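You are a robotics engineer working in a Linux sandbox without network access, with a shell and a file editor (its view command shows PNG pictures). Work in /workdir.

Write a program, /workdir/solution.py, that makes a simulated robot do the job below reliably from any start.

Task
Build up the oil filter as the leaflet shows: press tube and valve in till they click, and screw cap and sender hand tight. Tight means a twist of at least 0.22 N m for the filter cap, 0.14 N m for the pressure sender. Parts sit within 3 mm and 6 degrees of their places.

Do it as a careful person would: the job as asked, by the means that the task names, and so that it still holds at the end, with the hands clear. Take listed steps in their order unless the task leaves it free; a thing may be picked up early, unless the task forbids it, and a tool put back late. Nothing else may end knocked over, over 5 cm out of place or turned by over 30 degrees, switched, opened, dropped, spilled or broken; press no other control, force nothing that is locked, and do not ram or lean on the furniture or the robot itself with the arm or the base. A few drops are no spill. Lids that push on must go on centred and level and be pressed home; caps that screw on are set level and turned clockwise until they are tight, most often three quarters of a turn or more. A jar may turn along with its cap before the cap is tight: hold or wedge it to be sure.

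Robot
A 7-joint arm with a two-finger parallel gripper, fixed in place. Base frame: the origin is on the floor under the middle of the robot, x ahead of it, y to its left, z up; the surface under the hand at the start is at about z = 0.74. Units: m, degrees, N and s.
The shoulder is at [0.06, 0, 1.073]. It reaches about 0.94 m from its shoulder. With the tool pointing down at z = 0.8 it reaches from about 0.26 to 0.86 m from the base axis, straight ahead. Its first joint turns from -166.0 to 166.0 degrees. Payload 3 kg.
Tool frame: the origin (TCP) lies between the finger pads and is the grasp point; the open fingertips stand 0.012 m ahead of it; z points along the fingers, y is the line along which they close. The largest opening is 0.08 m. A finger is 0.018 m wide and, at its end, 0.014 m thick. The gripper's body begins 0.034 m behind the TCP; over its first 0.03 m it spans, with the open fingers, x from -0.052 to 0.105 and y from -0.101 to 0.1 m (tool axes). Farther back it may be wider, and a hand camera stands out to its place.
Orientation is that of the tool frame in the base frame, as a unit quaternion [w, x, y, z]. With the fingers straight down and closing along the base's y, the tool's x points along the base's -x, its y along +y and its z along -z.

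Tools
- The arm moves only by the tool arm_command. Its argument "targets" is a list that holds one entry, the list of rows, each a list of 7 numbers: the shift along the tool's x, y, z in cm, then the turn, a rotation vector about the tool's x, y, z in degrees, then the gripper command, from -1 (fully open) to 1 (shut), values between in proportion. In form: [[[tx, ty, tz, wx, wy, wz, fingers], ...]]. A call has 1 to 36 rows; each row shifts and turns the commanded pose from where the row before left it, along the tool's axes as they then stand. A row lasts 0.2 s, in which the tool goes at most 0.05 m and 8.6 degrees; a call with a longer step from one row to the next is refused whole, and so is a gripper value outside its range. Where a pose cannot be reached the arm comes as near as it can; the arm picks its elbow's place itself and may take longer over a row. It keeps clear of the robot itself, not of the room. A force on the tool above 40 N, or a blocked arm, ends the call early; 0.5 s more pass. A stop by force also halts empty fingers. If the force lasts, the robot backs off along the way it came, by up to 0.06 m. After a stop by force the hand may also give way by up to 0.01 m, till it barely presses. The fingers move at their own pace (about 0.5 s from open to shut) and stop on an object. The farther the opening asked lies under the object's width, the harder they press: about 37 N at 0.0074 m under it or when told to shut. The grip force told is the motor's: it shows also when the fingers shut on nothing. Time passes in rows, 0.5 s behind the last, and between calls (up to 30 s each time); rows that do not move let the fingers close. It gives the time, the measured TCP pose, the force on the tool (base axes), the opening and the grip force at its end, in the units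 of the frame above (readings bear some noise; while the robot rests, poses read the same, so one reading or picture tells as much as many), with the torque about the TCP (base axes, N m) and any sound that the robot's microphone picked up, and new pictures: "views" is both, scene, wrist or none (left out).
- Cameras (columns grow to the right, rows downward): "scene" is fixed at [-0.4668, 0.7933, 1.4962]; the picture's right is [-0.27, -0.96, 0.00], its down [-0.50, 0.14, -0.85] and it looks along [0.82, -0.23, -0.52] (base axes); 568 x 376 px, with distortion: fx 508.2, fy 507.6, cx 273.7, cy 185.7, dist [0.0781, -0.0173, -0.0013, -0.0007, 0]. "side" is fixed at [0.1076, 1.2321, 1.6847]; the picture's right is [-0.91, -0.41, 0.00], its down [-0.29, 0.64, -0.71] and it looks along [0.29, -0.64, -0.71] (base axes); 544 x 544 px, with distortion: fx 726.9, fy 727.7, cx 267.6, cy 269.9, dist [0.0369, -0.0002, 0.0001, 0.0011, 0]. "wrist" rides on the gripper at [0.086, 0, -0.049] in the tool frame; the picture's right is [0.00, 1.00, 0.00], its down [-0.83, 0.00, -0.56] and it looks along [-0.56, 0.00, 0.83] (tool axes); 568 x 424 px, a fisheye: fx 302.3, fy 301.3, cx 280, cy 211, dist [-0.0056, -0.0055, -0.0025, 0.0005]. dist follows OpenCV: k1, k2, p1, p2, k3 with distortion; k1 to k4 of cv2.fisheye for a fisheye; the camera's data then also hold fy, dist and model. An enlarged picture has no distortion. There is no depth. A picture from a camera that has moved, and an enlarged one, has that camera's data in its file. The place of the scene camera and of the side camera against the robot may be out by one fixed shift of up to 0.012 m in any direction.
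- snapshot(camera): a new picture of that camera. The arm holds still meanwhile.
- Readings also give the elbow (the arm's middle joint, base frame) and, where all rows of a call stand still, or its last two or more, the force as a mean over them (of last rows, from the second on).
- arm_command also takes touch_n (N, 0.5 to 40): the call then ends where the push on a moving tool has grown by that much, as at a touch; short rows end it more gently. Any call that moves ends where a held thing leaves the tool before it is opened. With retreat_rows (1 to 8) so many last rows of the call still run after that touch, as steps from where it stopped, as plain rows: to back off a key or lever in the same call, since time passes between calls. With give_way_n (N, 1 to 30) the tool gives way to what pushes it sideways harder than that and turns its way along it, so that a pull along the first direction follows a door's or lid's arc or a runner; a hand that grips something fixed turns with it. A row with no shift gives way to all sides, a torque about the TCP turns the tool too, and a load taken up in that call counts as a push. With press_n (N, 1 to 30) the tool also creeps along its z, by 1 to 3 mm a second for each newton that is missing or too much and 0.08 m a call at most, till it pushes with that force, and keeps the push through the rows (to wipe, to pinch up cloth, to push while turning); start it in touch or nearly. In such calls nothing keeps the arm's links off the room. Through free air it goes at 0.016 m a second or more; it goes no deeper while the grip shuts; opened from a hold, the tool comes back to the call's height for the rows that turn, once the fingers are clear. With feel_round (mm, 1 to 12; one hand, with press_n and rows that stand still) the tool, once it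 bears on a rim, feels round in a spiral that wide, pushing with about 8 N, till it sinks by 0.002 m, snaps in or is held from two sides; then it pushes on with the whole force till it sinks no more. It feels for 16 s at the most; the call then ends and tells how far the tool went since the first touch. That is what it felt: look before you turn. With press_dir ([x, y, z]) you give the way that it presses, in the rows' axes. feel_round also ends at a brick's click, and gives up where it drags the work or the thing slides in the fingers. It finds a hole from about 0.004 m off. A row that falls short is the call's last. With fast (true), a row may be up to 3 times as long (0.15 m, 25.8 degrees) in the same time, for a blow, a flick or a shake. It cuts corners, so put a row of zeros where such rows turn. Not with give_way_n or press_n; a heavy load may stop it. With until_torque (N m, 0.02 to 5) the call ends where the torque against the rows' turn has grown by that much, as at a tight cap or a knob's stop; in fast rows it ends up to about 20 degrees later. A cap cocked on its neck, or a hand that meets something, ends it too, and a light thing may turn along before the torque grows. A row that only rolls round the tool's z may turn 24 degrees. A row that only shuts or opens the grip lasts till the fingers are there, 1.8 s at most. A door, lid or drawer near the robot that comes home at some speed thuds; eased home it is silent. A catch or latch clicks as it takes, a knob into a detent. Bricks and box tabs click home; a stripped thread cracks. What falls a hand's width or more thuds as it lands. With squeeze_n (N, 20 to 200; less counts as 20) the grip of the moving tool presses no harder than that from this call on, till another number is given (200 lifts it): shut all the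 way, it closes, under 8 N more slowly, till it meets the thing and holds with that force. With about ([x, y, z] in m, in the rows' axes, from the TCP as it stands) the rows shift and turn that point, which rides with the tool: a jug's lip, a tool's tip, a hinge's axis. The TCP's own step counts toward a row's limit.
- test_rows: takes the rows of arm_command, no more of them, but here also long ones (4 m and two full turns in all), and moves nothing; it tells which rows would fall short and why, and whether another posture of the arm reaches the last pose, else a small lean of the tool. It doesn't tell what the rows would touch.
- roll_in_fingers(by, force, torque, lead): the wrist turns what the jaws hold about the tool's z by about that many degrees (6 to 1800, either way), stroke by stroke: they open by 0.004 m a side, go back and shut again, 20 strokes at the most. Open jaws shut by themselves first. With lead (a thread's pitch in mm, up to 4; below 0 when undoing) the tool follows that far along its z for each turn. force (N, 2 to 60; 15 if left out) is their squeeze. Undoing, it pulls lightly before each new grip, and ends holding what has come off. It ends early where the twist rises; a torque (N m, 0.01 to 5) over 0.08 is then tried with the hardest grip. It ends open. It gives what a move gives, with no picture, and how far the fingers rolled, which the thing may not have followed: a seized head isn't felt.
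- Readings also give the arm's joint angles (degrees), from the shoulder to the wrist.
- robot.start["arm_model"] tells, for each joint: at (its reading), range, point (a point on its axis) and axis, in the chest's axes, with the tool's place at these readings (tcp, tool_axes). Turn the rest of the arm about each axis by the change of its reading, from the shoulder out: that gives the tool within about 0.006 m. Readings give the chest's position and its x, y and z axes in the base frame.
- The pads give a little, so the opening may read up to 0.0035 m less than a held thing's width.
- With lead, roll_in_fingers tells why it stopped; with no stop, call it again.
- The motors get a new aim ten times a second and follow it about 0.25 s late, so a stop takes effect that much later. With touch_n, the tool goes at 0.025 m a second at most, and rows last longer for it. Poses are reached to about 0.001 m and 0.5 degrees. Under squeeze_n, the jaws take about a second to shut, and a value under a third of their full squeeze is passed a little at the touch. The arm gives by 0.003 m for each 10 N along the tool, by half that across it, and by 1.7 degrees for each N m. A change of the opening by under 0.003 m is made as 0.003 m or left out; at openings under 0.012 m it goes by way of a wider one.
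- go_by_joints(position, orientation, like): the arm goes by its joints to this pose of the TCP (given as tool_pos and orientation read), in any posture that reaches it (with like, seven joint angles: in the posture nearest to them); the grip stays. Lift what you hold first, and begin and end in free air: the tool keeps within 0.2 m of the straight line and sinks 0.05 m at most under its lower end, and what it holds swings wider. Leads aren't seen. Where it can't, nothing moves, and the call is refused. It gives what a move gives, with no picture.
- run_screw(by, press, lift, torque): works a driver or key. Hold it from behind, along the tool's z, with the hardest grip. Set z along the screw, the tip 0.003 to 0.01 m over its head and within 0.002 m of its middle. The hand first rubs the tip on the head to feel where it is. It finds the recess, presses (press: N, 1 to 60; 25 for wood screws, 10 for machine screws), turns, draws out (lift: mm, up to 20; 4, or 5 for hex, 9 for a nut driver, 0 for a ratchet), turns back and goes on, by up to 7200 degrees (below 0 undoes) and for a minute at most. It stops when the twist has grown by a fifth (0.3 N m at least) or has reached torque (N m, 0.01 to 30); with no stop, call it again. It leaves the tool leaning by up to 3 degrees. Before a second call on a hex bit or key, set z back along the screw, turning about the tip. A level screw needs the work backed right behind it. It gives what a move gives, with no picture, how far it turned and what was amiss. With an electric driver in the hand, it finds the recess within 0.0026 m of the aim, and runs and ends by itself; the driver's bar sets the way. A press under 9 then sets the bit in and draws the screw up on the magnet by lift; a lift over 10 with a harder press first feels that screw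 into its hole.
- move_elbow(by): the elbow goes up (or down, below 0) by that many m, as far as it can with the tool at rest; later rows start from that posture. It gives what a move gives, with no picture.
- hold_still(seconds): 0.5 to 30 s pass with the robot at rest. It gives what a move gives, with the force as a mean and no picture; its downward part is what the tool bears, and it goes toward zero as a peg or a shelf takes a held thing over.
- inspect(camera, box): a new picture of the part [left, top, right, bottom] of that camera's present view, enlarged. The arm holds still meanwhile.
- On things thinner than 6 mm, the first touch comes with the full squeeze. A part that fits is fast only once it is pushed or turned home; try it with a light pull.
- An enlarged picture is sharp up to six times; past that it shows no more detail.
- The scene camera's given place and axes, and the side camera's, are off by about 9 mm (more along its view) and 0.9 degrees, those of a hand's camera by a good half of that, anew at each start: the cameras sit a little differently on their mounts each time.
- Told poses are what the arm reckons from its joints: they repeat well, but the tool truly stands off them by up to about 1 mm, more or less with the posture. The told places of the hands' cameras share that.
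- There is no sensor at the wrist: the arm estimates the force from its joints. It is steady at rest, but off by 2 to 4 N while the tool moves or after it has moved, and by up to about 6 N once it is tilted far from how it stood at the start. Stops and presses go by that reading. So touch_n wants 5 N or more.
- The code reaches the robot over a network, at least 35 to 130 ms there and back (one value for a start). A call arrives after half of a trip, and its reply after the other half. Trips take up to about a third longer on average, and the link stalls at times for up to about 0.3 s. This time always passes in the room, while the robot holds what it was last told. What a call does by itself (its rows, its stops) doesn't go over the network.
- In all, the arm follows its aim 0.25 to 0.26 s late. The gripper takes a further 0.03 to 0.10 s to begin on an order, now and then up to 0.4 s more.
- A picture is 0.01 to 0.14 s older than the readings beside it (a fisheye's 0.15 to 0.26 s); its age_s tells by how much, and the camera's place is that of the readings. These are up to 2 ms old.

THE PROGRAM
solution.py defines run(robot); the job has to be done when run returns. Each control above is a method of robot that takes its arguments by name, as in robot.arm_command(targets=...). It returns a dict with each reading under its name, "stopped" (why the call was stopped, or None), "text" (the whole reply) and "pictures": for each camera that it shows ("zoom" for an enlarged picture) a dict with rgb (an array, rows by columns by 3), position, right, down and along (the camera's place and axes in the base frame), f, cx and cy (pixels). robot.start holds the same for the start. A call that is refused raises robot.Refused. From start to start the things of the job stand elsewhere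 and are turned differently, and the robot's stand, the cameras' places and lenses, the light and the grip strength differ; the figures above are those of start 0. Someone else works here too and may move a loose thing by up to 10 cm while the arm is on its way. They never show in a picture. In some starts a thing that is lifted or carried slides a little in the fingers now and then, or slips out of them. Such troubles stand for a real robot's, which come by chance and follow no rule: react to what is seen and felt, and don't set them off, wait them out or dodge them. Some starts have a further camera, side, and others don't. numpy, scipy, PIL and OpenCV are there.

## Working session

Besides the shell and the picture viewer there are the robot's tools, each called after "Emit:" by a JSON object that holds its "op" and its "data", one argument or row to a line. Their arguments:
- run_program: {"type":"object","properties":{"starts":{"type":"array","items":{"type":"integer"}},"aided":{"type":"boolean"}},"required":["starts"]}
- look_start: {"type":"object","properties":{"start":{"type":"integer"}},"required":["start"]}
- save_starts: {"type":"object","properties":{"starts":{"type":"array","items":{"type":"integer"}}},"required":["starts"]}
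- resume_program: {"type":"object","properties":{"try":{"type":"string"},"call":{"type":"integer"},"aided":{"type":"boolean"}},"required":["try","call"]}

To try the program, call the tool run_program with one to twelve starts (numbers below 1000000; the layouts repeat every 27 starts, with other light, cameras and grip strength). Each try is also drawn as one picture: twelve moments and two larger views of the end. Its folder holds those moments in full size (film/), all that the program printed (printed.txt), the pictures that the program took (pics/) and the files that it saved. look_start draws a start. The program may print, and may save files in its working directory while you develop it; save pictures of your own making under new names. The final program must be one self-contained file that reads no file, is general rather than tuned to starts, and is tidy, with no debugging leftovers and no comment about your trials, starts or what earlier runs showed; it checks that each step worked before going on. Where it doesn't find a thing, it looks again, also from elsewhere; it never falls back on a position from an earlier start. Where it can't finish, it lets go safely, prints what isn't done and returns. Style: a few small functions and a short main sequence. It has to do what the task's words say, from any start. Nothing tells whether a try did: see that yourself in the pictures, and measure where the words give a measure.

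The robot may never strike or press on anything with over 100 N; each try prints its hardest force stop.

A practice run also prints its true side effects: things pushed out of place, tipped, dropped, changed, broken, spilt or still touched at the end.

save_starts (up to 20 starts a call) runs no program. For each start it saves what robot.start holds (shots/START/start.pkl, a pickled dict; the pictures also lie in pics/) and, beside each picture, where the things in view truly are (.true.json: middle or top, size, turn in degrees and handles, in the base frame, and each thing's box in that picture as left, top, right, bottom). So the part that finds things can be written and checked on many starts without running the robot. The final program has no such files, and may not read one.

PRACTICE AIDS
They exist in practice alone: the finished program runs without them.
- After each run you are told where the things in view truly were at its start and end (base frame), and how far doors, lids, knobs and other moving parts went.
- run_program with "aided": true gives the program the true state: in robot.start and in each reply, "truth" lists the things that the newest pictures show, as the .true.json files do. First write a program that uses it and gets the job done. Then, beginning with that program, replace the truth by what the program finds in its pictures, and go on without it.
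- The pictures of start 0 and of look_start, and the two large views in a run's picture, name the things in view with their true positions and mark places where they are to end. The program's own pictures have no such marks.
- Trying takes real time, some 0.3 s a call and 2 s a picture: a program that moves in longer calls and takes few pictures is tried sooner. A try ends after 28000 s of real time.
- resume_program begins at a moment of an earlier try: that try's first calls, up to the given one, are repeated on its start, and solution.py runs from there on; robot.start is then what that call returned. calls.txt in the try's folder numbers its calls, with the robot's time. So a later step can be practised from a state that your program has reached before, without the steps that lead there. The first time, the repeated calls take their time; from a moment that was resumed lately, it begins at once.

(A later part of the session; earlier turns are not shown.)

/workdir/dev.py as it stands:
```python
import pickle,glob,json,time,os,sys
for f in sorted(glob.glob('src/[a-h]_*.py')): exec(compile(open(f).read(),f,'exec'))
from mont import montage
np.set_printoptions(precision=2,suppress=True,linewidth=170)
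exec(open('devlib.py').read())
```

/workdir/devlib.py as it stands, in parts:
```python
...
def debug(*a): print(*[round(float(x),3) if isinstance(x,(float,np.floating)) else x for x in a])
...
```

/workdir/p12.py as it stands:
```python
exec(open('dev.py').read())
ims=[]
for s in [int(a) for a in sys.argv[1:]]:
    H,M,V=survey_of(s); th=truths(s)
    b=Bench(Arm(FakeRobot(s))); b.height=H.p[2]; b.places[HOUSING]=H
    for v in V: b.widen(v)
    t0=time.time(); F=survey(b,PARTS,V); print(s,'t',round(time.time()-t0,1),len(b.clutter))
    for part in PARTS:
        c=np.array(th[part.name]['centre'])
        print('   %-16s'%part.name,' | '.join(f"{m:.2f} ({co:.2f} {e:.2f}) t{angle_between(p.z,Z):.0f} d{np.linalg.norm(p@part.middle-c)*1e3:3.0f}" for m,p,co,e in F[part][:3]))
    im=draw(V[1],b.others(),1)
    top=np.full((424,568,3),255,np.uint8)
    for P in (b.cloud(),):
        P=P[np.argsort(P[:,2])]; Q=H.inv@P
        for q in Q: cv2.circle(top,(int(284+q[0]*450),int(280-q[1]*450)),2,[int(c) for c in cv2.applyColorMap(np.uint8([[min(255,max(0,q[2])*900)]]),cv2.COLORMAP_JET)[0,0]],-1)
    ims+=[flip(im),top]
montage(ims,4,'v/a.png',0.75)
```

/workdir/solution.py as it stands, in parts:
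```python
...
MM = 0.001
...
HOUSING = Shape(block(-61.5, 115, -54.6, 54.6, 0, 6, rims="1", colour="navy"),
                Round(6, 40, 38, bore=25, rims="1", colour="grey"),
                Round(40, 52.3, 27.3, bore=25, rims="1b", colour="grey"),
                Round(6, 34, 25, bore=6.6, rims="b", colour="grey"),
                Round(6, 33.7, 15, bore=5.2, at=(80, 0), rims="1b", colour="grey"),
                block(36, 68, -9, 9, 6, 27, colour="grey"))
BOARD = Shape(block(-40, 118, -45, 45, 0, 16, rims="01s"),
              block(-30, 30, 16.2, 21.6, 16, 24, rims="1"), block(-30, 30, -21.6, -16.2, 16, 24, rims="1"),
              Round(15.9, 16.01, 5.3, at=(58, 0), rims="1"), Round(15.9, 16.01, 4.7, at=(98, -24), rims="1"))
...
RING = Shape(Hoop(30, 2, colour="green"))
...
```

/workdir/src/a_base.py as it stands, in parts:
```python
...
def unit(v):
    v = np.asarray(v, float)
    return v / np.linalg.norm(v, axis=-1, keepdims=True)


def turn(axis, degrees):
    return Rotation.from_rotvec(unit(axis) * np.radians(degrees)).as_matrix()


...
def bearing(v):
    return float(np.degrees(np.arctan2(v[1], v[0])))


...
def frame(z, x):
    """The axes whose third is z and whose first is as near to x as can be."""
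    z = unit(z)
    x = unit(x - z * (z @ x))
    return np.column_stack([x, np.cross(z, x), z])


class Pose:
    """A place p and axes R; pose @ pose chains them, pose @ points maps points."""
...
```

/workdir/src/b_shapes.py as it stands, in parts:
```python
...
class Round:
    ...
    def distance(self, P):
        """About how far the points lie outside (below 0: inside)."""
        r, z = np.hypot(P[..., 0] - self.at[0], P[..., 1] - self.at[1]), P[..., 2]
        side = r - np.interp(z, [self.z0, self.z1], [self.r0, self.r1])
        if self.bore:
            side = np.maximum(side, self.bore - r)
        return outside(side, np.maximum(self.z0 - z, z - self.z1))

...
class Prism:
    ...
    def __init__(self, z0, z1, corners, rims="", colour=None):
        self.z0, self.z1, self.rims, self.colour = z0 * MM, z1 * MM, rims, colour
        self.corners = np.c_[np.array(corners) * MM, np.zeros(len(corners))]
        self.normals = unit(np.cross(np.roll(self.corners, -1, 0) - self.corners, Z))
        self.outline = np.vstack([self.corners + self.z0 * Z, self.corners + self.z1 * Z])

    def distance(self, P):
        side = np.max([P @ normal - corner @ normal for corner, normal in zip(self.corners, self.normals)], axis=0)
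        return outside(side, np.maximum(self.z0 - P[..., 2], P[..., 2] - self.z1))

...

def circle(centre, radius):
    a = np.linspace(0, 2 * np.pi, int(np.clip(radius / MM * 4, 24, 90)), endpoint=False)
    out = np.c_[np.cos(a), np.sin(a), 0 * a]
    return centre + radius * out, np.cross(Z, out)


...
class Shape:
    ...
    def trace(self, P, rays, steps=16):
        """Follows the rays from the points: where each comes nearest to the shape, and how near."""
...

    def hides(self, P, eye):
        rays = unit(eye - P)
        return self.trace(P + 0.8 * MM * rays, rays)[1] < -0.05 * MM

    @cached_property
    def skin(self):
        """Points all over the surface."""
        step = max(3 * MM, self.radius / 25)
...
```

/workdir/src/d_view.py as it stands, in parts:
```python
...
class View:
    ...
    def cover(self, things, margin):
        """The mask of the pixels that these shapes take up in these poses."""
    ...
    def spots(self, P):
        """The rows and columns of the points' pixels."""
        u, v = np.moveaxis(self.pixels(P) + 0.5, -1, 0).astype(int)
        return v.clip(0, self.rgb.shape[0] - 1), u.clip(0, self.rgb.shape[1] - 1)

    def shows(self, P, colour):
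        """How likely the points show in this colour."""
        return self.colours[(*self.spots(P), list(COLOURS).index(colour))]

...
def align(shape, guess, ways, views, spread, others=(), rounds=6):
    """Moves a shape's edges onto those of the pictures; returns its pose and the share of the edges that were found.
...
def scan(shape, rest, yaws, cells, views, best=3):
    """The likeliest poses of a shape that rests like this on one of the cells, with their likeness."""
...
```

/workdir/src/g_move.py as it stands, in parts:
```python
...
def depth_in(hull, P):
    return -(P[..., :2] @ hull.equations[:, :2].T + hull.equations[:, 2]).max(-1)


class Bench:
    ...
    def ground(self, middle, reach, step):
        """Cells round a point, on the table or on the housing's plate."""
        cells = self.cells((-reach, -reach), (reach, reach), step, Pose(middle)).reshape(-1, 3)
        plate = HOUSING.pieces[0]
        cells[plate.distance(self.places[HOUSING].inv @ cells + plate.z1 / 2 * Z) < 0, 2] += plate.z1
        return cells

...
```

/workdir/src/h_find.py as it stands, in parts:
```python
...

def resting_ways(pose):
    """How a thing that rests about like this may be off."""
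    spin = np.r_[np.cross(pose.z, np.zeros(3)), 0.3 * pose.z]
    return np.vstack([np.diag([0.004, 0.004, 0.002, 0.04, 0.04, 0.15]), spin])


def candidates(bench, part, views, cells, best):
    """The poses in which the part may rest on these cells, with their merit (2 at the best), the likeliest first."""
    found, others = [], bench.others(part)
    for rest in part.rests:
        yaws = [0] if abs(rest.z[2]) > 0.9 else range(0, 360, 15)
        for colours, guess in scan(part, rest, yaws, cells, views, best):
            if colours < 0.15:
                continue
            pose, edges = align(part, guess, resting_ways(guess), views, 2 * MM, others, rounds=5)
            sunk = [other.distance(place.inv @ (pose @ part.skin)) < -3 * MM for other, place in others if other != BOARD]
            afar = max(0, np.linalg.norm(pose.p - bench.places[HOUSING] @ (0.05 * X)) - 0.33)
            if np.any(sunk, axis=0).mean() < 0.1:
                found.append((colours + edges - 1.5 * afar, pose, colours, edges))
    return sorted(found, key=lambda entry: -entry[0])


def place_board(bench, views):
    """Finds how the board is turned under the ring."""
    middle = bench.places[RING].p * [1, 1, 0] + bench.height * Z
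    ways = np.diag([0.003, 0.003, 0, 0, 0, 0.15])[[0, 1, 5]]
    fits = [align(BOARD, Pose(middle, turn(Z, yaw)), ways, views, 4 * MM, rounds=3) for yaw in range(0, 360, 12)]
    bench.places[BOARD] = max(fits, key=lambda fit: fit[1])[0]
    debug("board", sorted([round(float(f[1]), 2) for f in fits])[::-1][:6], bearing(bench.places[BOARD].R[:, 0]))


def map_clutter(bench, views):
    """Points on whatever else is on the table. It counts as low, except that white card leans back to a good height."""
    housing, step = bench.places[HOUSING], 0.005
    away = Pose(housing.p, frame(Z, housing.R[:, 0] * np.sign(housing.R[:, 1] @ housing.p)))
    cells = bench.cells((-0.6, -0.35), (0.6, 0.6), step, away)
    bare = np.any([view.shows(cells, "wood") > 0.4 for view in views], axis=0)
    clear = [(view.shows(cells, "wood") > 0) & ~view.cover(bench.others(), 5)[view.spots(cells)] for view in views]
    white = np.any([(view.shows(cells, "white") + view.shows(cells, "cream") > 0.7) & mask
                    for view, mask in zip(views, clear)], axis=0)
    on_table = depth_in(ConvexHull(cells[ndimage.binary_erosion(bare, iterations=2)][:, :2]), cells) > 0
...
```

View /workdir/v/a.png

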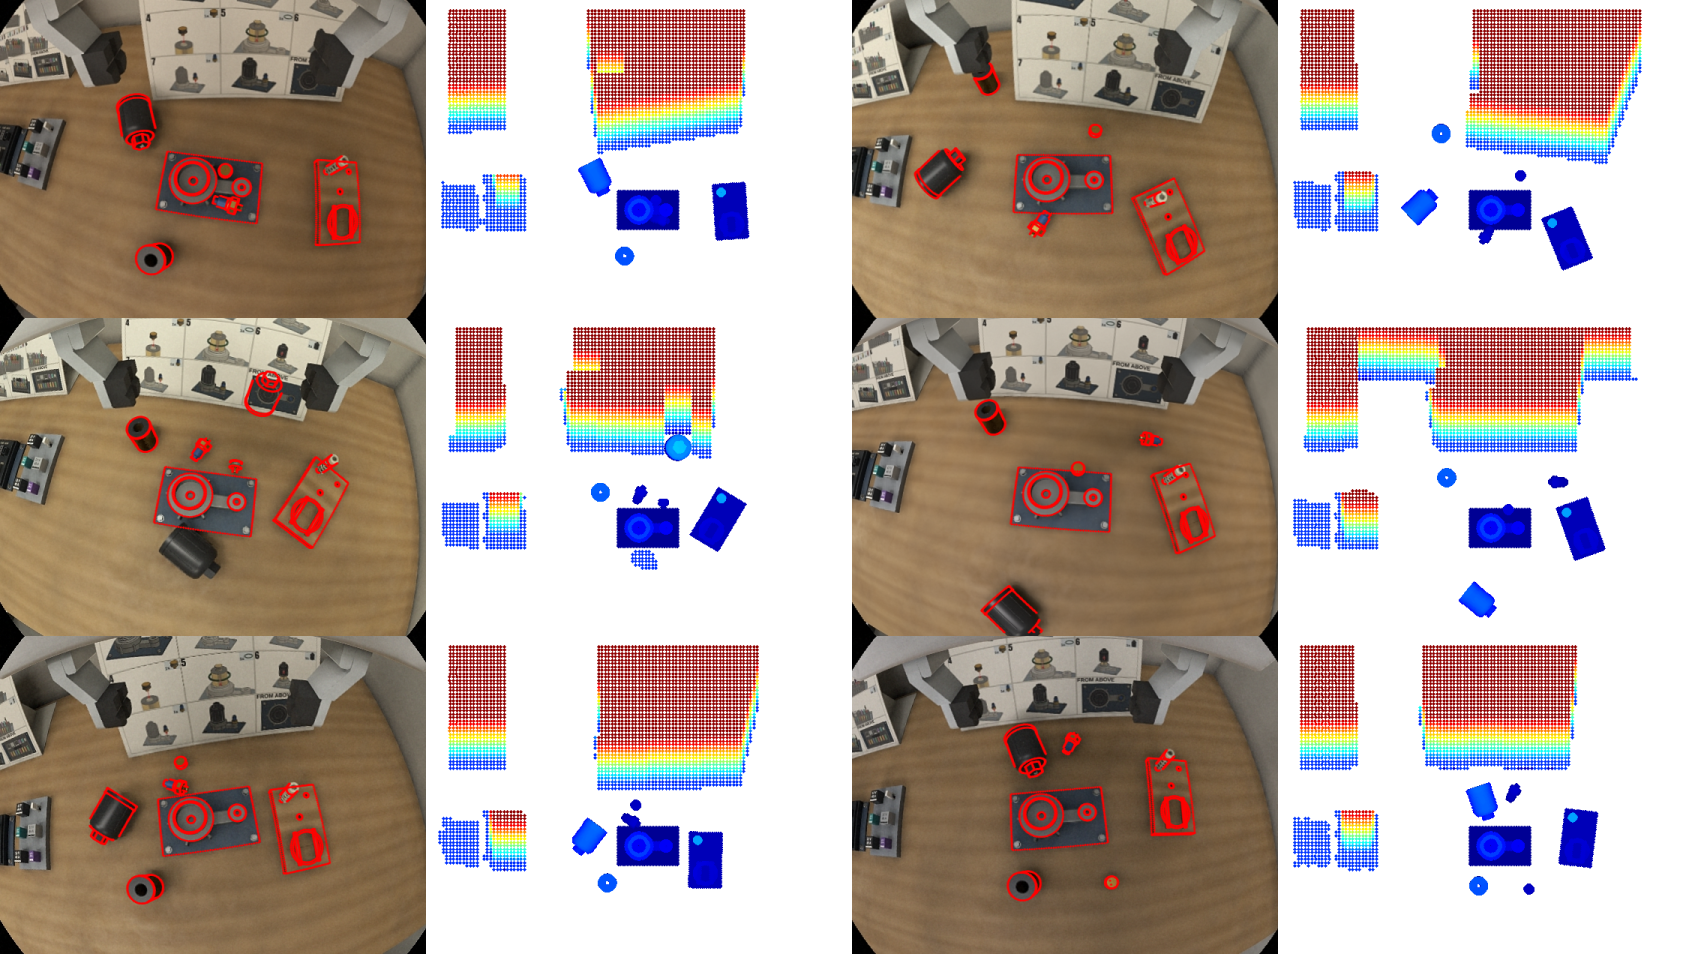

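```bash
cd /workdir && python - <<'EOF'
s=open('src/b_shapes.py').read()
s=s.replace('''    def hides(self, P, eye):
        rays = unit(eye - P)
        return self.trace(P + 0.8 * MM * rays, rays)[1] < -0.05 * MM
''','''    def hides(self, P, eye):
        rays = unit(eye - P)
        hidden = np.linalg.norm(np.cross(self.middle - P, rays), axis=1) < self.radius
        if hidden.any():
            hidden[hidden] = self.trace(P[hidden] + 0.8 * MM * rays[hidden], rays[hidden])[1] < -0.05 * MM
        return hidden
''')
s=s.replace('''        side = np.max([P @ normal - corner @ normal for corner, normal in zip(self.corners, self.normals)], axis=0)
''','''        side = (self.normals @ P.T - self.offsets).max(0)
''').replace('''        self.outline = np.vstack([self.corners + self.z0 * Z''','''        self.offsets = (self.normals * self.corners).sum(1, keepdims=True)
        self.outline = np.vstack([self.corners + self.z0 * Z''')
s=s.replace('''def circle(centre, radius):
    a = np.linspace(0, 2 * np.pi, int(np.clip(radius / MM * 4, 24, 90)), endpoint=False)
    out = np.c_[np.cos(a), np.sin(a), 0 * a]
    return centre + radius * out, np.cross(Z, out)
''','''def circle(centre, radius):
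    a = np.linspace(0, 2 * np.pi, int(np.clip(radius / MM * 4, 24, 90)), endpoint=False)
    cos, sin = np.cos(a), np.sin(a)
    return centre + radius * np.array([cos, sin, 0 * a]).T, np.array([-sin, cos, 0 * a]).T
''')
open('src/b_shapes.py','w').write(s)
s=open('src/h_find.py').read()
a=s.index('def resting_ways'); 
s=s[:a]+'''def resting_ways(pose):
    """How a thing that rests about like this may be off."""
    return np.vstack([np.diag([0.004, 0.004, 0.002, 0.04, 0.04, 0.15]), np.r_[0, 0, 0, 0.3 * pose.z]])


def candidates(bench, part, views, cells, best):
    """The poses in which the part may rest on these cells, with their merit (2 at the best), the likeliest first."""
    found, others = [], bench.others(part)
    guesses = [entry for rest in part.rests
               for entry in scan(part, rest, [0] if rest.z[2] > 0.9 else range(0, 360, 15), cells, views, best)]
    for colours, guess in guesses:
        sunk = [other.distance(place.inv @ guess @ part.skin) < -1.5 * MM for other, place in others if other != BOARD]
        if colours > max(0.15, 0.5 * max(score for score, _ in guesses)) and np.any(sunk, axis=0).mean() < 0.15:
            pose, edges = align(part, guess, resting_ways(guess), views, 2 * MM, others, rounds=5)
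            found.append((colours + edges, pose, colours, edges))
    return sorted(found, key=lambda entry: -entry[0])


def place_board(bench, views):
    """Finds how the board is turned under the ring."""
    middle = bench.places[RING].p * [1, 1, 0] + bench.height * Z
    ways = np.diag([0.003, 0.003, 0, 0, 0, 0.15])[[0, 1, 5]]
    nearest = min(views, key=lambda view: np.linalg.norm(view.camera.p - middle))
    fits = [align(BOARD, Pose(middle, turn(Z, yaw)), ways, [nearest], 4 * MM, rounds=3) for yaw in range(0, 360, 12)]
    bench.places[BOARD] = align(BOARD, max(fits, key=lambda fit: fit[1])[0], ways, views, 2 * MM, rounds=3)[0]
    debug("board", sorted([round(float(f[1]), 2) for f in fits])[::-1][:6], bearing(bench.places[BOARD].R[:, 0]))


def map_clutter(bench, views):
    """Points on whatever else is on the table. What hides a long stretch of it is a leaflet that leans back;
    the rest counts as low."""
    housing, step = bench.places[HOUSING], 0.005
    away = Pose(housing.p, frame(Z, housing.R[:, 0] * np.sign(housing.R[:, 1] @ housing.p)))
    cells = bench.cells((-0.6, -0.35), (0.6, 0.6), step, away)
    wood = np.array([view.shows(cells, "wood") for view in views])
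    known = np.array([view.cover(bench.others(), 5)[view.spots(cells)] for view in views])
    bare = ndimage.binary_opening((wood > 0.4).any(0), np.ones((3, 3)))
    on_table = depth_in(ConvexHull(cells[bare][:, :2]), cells) > 0
    taken = ndimage.binary_opening(((wood > 0) & ~known).any(0) & ~bare & on_table, np.ones((3, 3)))
    long = ndimage.binary_opening(~bare, np.ones((1, 44)))
    long = ndimage.binary_dilation(long, np.ones((7, 1))) & ~bare
    rising = np.zeros(taken.shape)
    for j in range(1, rising.shape[1]):
        card = long[:, j] & (taken[:, j] | (rising[:, j - 1] > 0))
        rising[card, j] = np.maximum(rising[card, j - 1], 0.015) + 1.75 * step
    heights = np.maximum(0.05 * taken, ndimage.grey_closing(rising.clip(0, 0.28), (15, 1)))
    beside = ndimage.minimum_filter(heights, 5)
    return np.vstack([(cells + z * Z)[::2, ::2][((heights >= z) & (beside < z + 0.01))[::2, ::2]]
                      for z in np.arange(0.01, 0.285, 0.01)])


def survey(bench, parts, views, reach):
    """Notes where these loose parts and the other things are. Returns the places where each part may be."""
    middle = bench.places[HOUSING] @ (0.08 * X)
    cells, found = bench.ground(middle, reach, 0.005), {}
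    for part in parts:
        bench.places.pop(part, None)
    for part in sorted(parts, key=lambda part: -part.radius):
        found[part] = [entry for entry in candidates(bench, part, views, cells, 3) if entry[0] > 0.8]
        if found[part]:
            bench.places[part] = found[part][0][1]
    if found.get(RING) and bench.places[RING].p[2] > bench.height + 0.015:
        place_board(bench, views)
    bench.clutter = map_clutter(bench, views)
    return found
'''
open('src/h_find.py','w').write(s)
s=open('src/g_move.py').read()
s=s.replace('''        cells = self.cells((-reach, -reach), (reach, reach), step, Pose(middle)).reshape(-1, 3)
        plate = HOUSING.pieces[0]
''','''        cells = self.cells((-reach, -reach), (reach, reach), step, Pose(middle))
        cells, plate = cells[np.linalg.norm((cells - middle)[..., :2], axis=2) < reach], HOUSING.pieces[0]
''')
open('src/g_move.py','w').write(s)
EOF
sed -i 's/survey(b,PARTS,V)/survey(b,PARTS,V,0.4)/' p12.py; python -m cProfile -o prof p12.py 6 12 19 22 18 4 | cut -c1-130; python -c "
import pstats; pstats.Stats('prof').sort_stats('cumtime').print_stats(22)" | cut -c1-130 | tail -26
```

```text
board [0.86, 0.66, 0.56, 0.55, 0.54, 0.49] 48.678
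6 t 19.6 8291
   centre tube      1.67 (0.74 0.93) t1 d  3 | 1.26 (0.46 0.80) t101 d 49
   filter element   1.38 (0.39 0.99) t0 d  3
   bypass valve     1.68 (0.72 0.96) t3 d  1 | 1.20 (0.42 0.79) t104 d  5
   sealing ring     1.72 (0.80 0.92) t2 d  3
   filter cap       1.57 (0.73 0.84) t91 d  2 | 1.40 (0.67 0.73) t93 d 24 | 1.17 (0.46 0.71) t96 d378
   pressure sender  1.53 (0.67 0.86) t97 d  2 | 1.13 (0.40 0.73) t111 d 63 | 1.11 (0.40 0.72) t105 d 62
board [0.85, 0.66, 0.55, 0.54, 0.53, 0.46] 66.802
12 t 13.4 9083
   centre tube      1.74 (0.79 0.95) t1 d  3 | 1.10 (0.42 0.68) t85 d 42
   filter element   1.81 (0.83 0.99) t1 d  4 | 1.79 (0.81 0.99) t1 d  4 | 0.94 (0.58 0.37) t78 d 11
   bypass valve     1.68 (0.70 0.97) t7 d  2 | 1.16 (0.38 0.79) t90 d165 | 0.92 (0.45 0.47) t95 d 10
   sealing ring     1.84 (0.92 0.92) t2 d  0
   filter cap       1.46 (0.62 0.85) t90 d  4 | 1.18 (0.53 0.65) t95 d491 | 0.97 (0.35 0.61) t3 d479
   pressure sender  1.63 (0.73 0.90) t92 d  1 | 1.07 (0.41 0.66) t104 d214
board [0.92, 0.91, 0.63, 0.54, 0.54, 0.54] 14.171
19 t 17.4 8040
   centre tube      1.48 (0.69 0.79) t4 d  3 | 1.02 (0.40 0.63) t97 d 58
   filter element   1.77 (0.78 0.98) t0 d  1 | 1.02 (0.46 0.56) t90 d 13 | 1.00 (0.46 0.55) t101 d 20
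   bypass valve     1.56 (0.62 0.94) t87 d  1 | 1.14 (0.42 0.72) t14 d 11
   sealing ring     1.85 (0.95 0.91) t2 d  3
   filter cap       1.45 (0.51 0.94) t90 d  1 | 0.90 (0.33 0.57) t88 d350 | 0.87 (0.35 0.53) t6 d 16
   pressure sender  1.57 (0.67 0.90) t98 d  1
board [0.84, 0.84, 0.54, 0.52, 0.51, 0.51] 64.26
22 t 17.8 8099
   centre tube      1.62 (0.72 0.90) t2 d  1 | 1.21 (0.42 0.79) t93 d 53
   filter element   1.80 (0.82 0.99) t1 d  2 | 1.51 (0.52 0.99) t2 d  2 | 0.95 (0.50 0.44) t99 d 18
   bypass valve     1.75 (0.76 0.98) t4 d  2
   sealing ring     1.72 (0.83 0.89) t3 d  5
   filter cap       1.54 (0.61 0.92) t89 d  3 | 1.03 (0.44 0.59) t4 d 22 | 1.02 (0.44 0.58) t85 d516
   pressure sender  1.60 (0.68 0.92) t98 d  5 | 1.00 (0.41 0.59) t103 d161
board [0.92, 0.62, 0.57, 0.54, 0.52, 0.5] 49.671
18 t 14.6 8177
   centre tube      1.61 (0.71 0.90) t2 d  1 | 1.06 (0.40 0.66) t92 d 54
   filter element   1.75 (0.76 0.99) t0 d  3 | 0.97 (0.46 0.51) t82 d 17
   bypass valve     1.69 (0.73 0.96) t4 d  3 | 1.16 (0.39 0.77) t93 d  2
   sealing ring     1.83 (0.94 0.89) t2 d  3
   filter cap       1.52 (0.63 0.89) t90 d  2 | 1.07 (0.45 0.62) t90 d419 | 1.04 (0.44 0.61) t7 d 22
   pressure sender  1.64 (0.72 0.92) t96 d  2 | 1.03 (0.43 0.61) t111 d250
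board [0.87, 0.84, 0.54, 0.51, 0.5, 0.47] 6.717
4 t 19.9 8169
   centre tube      1.66 (0.77 0.89) t1 d  3 | 1.26 (0.46 0.80) t92 d 42
   filter element   1.72 (0.74 0.97) t1 d  2 | 1.49 (0.52 0.97) t1 d  2 | 0.93 (0.48 0.44) t92 d 15
   bypass valve     1.64 (0.70 0.94) t6 d  1 | 1.18 (0.43 0.76) t101 d  4 | 0.92 (0.40 0.53) t94 d309
   sealing ring     1.74 (0.84 0.90) t2 d  7
   filter cap       1.43 (0.51 0.91) t91 d  1 | 1.38 (0.47 0.91) t91 d  1 | 1.00 (0.39 0.61) t84 d320
   pressure sender  1.50 (0.64 0.86) t96 d  2 | 1.02 (0.40 0.62) t98 d 79

   ncalls  tottime  percall  cumtime  percall filename:lineno(function)
    536/1    0.008    0.000  482.113  482.113 {built-in method builtins.exec}
        1    2.515    2.515  482.113  482.113 p12.py:1(<module>)
   182051  372.319    0.002  372.319    0.002 {applyColorMap}
        6    0.001    0.000  102.668   17.111 src/h_find.py:144(survey)
       36    0.008    0.000   96.481    2.680 src/h_find.py:98(candidates)
       72    0.042    0.001   84.727    1.177 src/d_view.py:189(scan)
      504    0.060    0.000   78.837    0.156 src/d_view.py:191(search)
     3768   14.828    0.004   78.614    0.021 src/d_view.py:176(likeness)
    15382    4.618    0.000   40.184    0.003 src/b_shapes.py:115(trace)
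    11304    1.299    0.000   39.310    0.003 src/d_view.py:159(template)
   246988    0.945    0.000   35.699    0.000 src/b_shapes.py:112(distance)
    11574    0.683    0.000   28.524    0.002 src/d_view.py:65(spots)
   816283   12.536    0.000   26.952    0.000 src/b_shapes.py:15(distance)
    29436    0.092    0.000   26.326    0.001 src/d_view.py:40(pixels)
    29436   18.045    0.001   21.237    0.001 src/d_view.py:20(lens_pixels)
      276    0.204    0.001   17.268    0.063 src/d_view.py:132(align)
     1944    0.200    0.000   16.107    0.008 src/d_view.py:105(__init__)
     1992    0.229    0.000   13.252    0.007 src/d_view.py:90(visible_edges)
  1097082   12.000    0.000   12.000    0.000 src/b_shapes.py:75(outside)
     7959    0.230    0.000   10.372    0.001 src/b_shapes.py:124(hides)
   280799    2.796    0.000    6.219    0.000 src/b_shapes.py:47(distance)
   166679    5.821    0.000    5.922    0.000 src/a_base.py:65(__matmul__)
```

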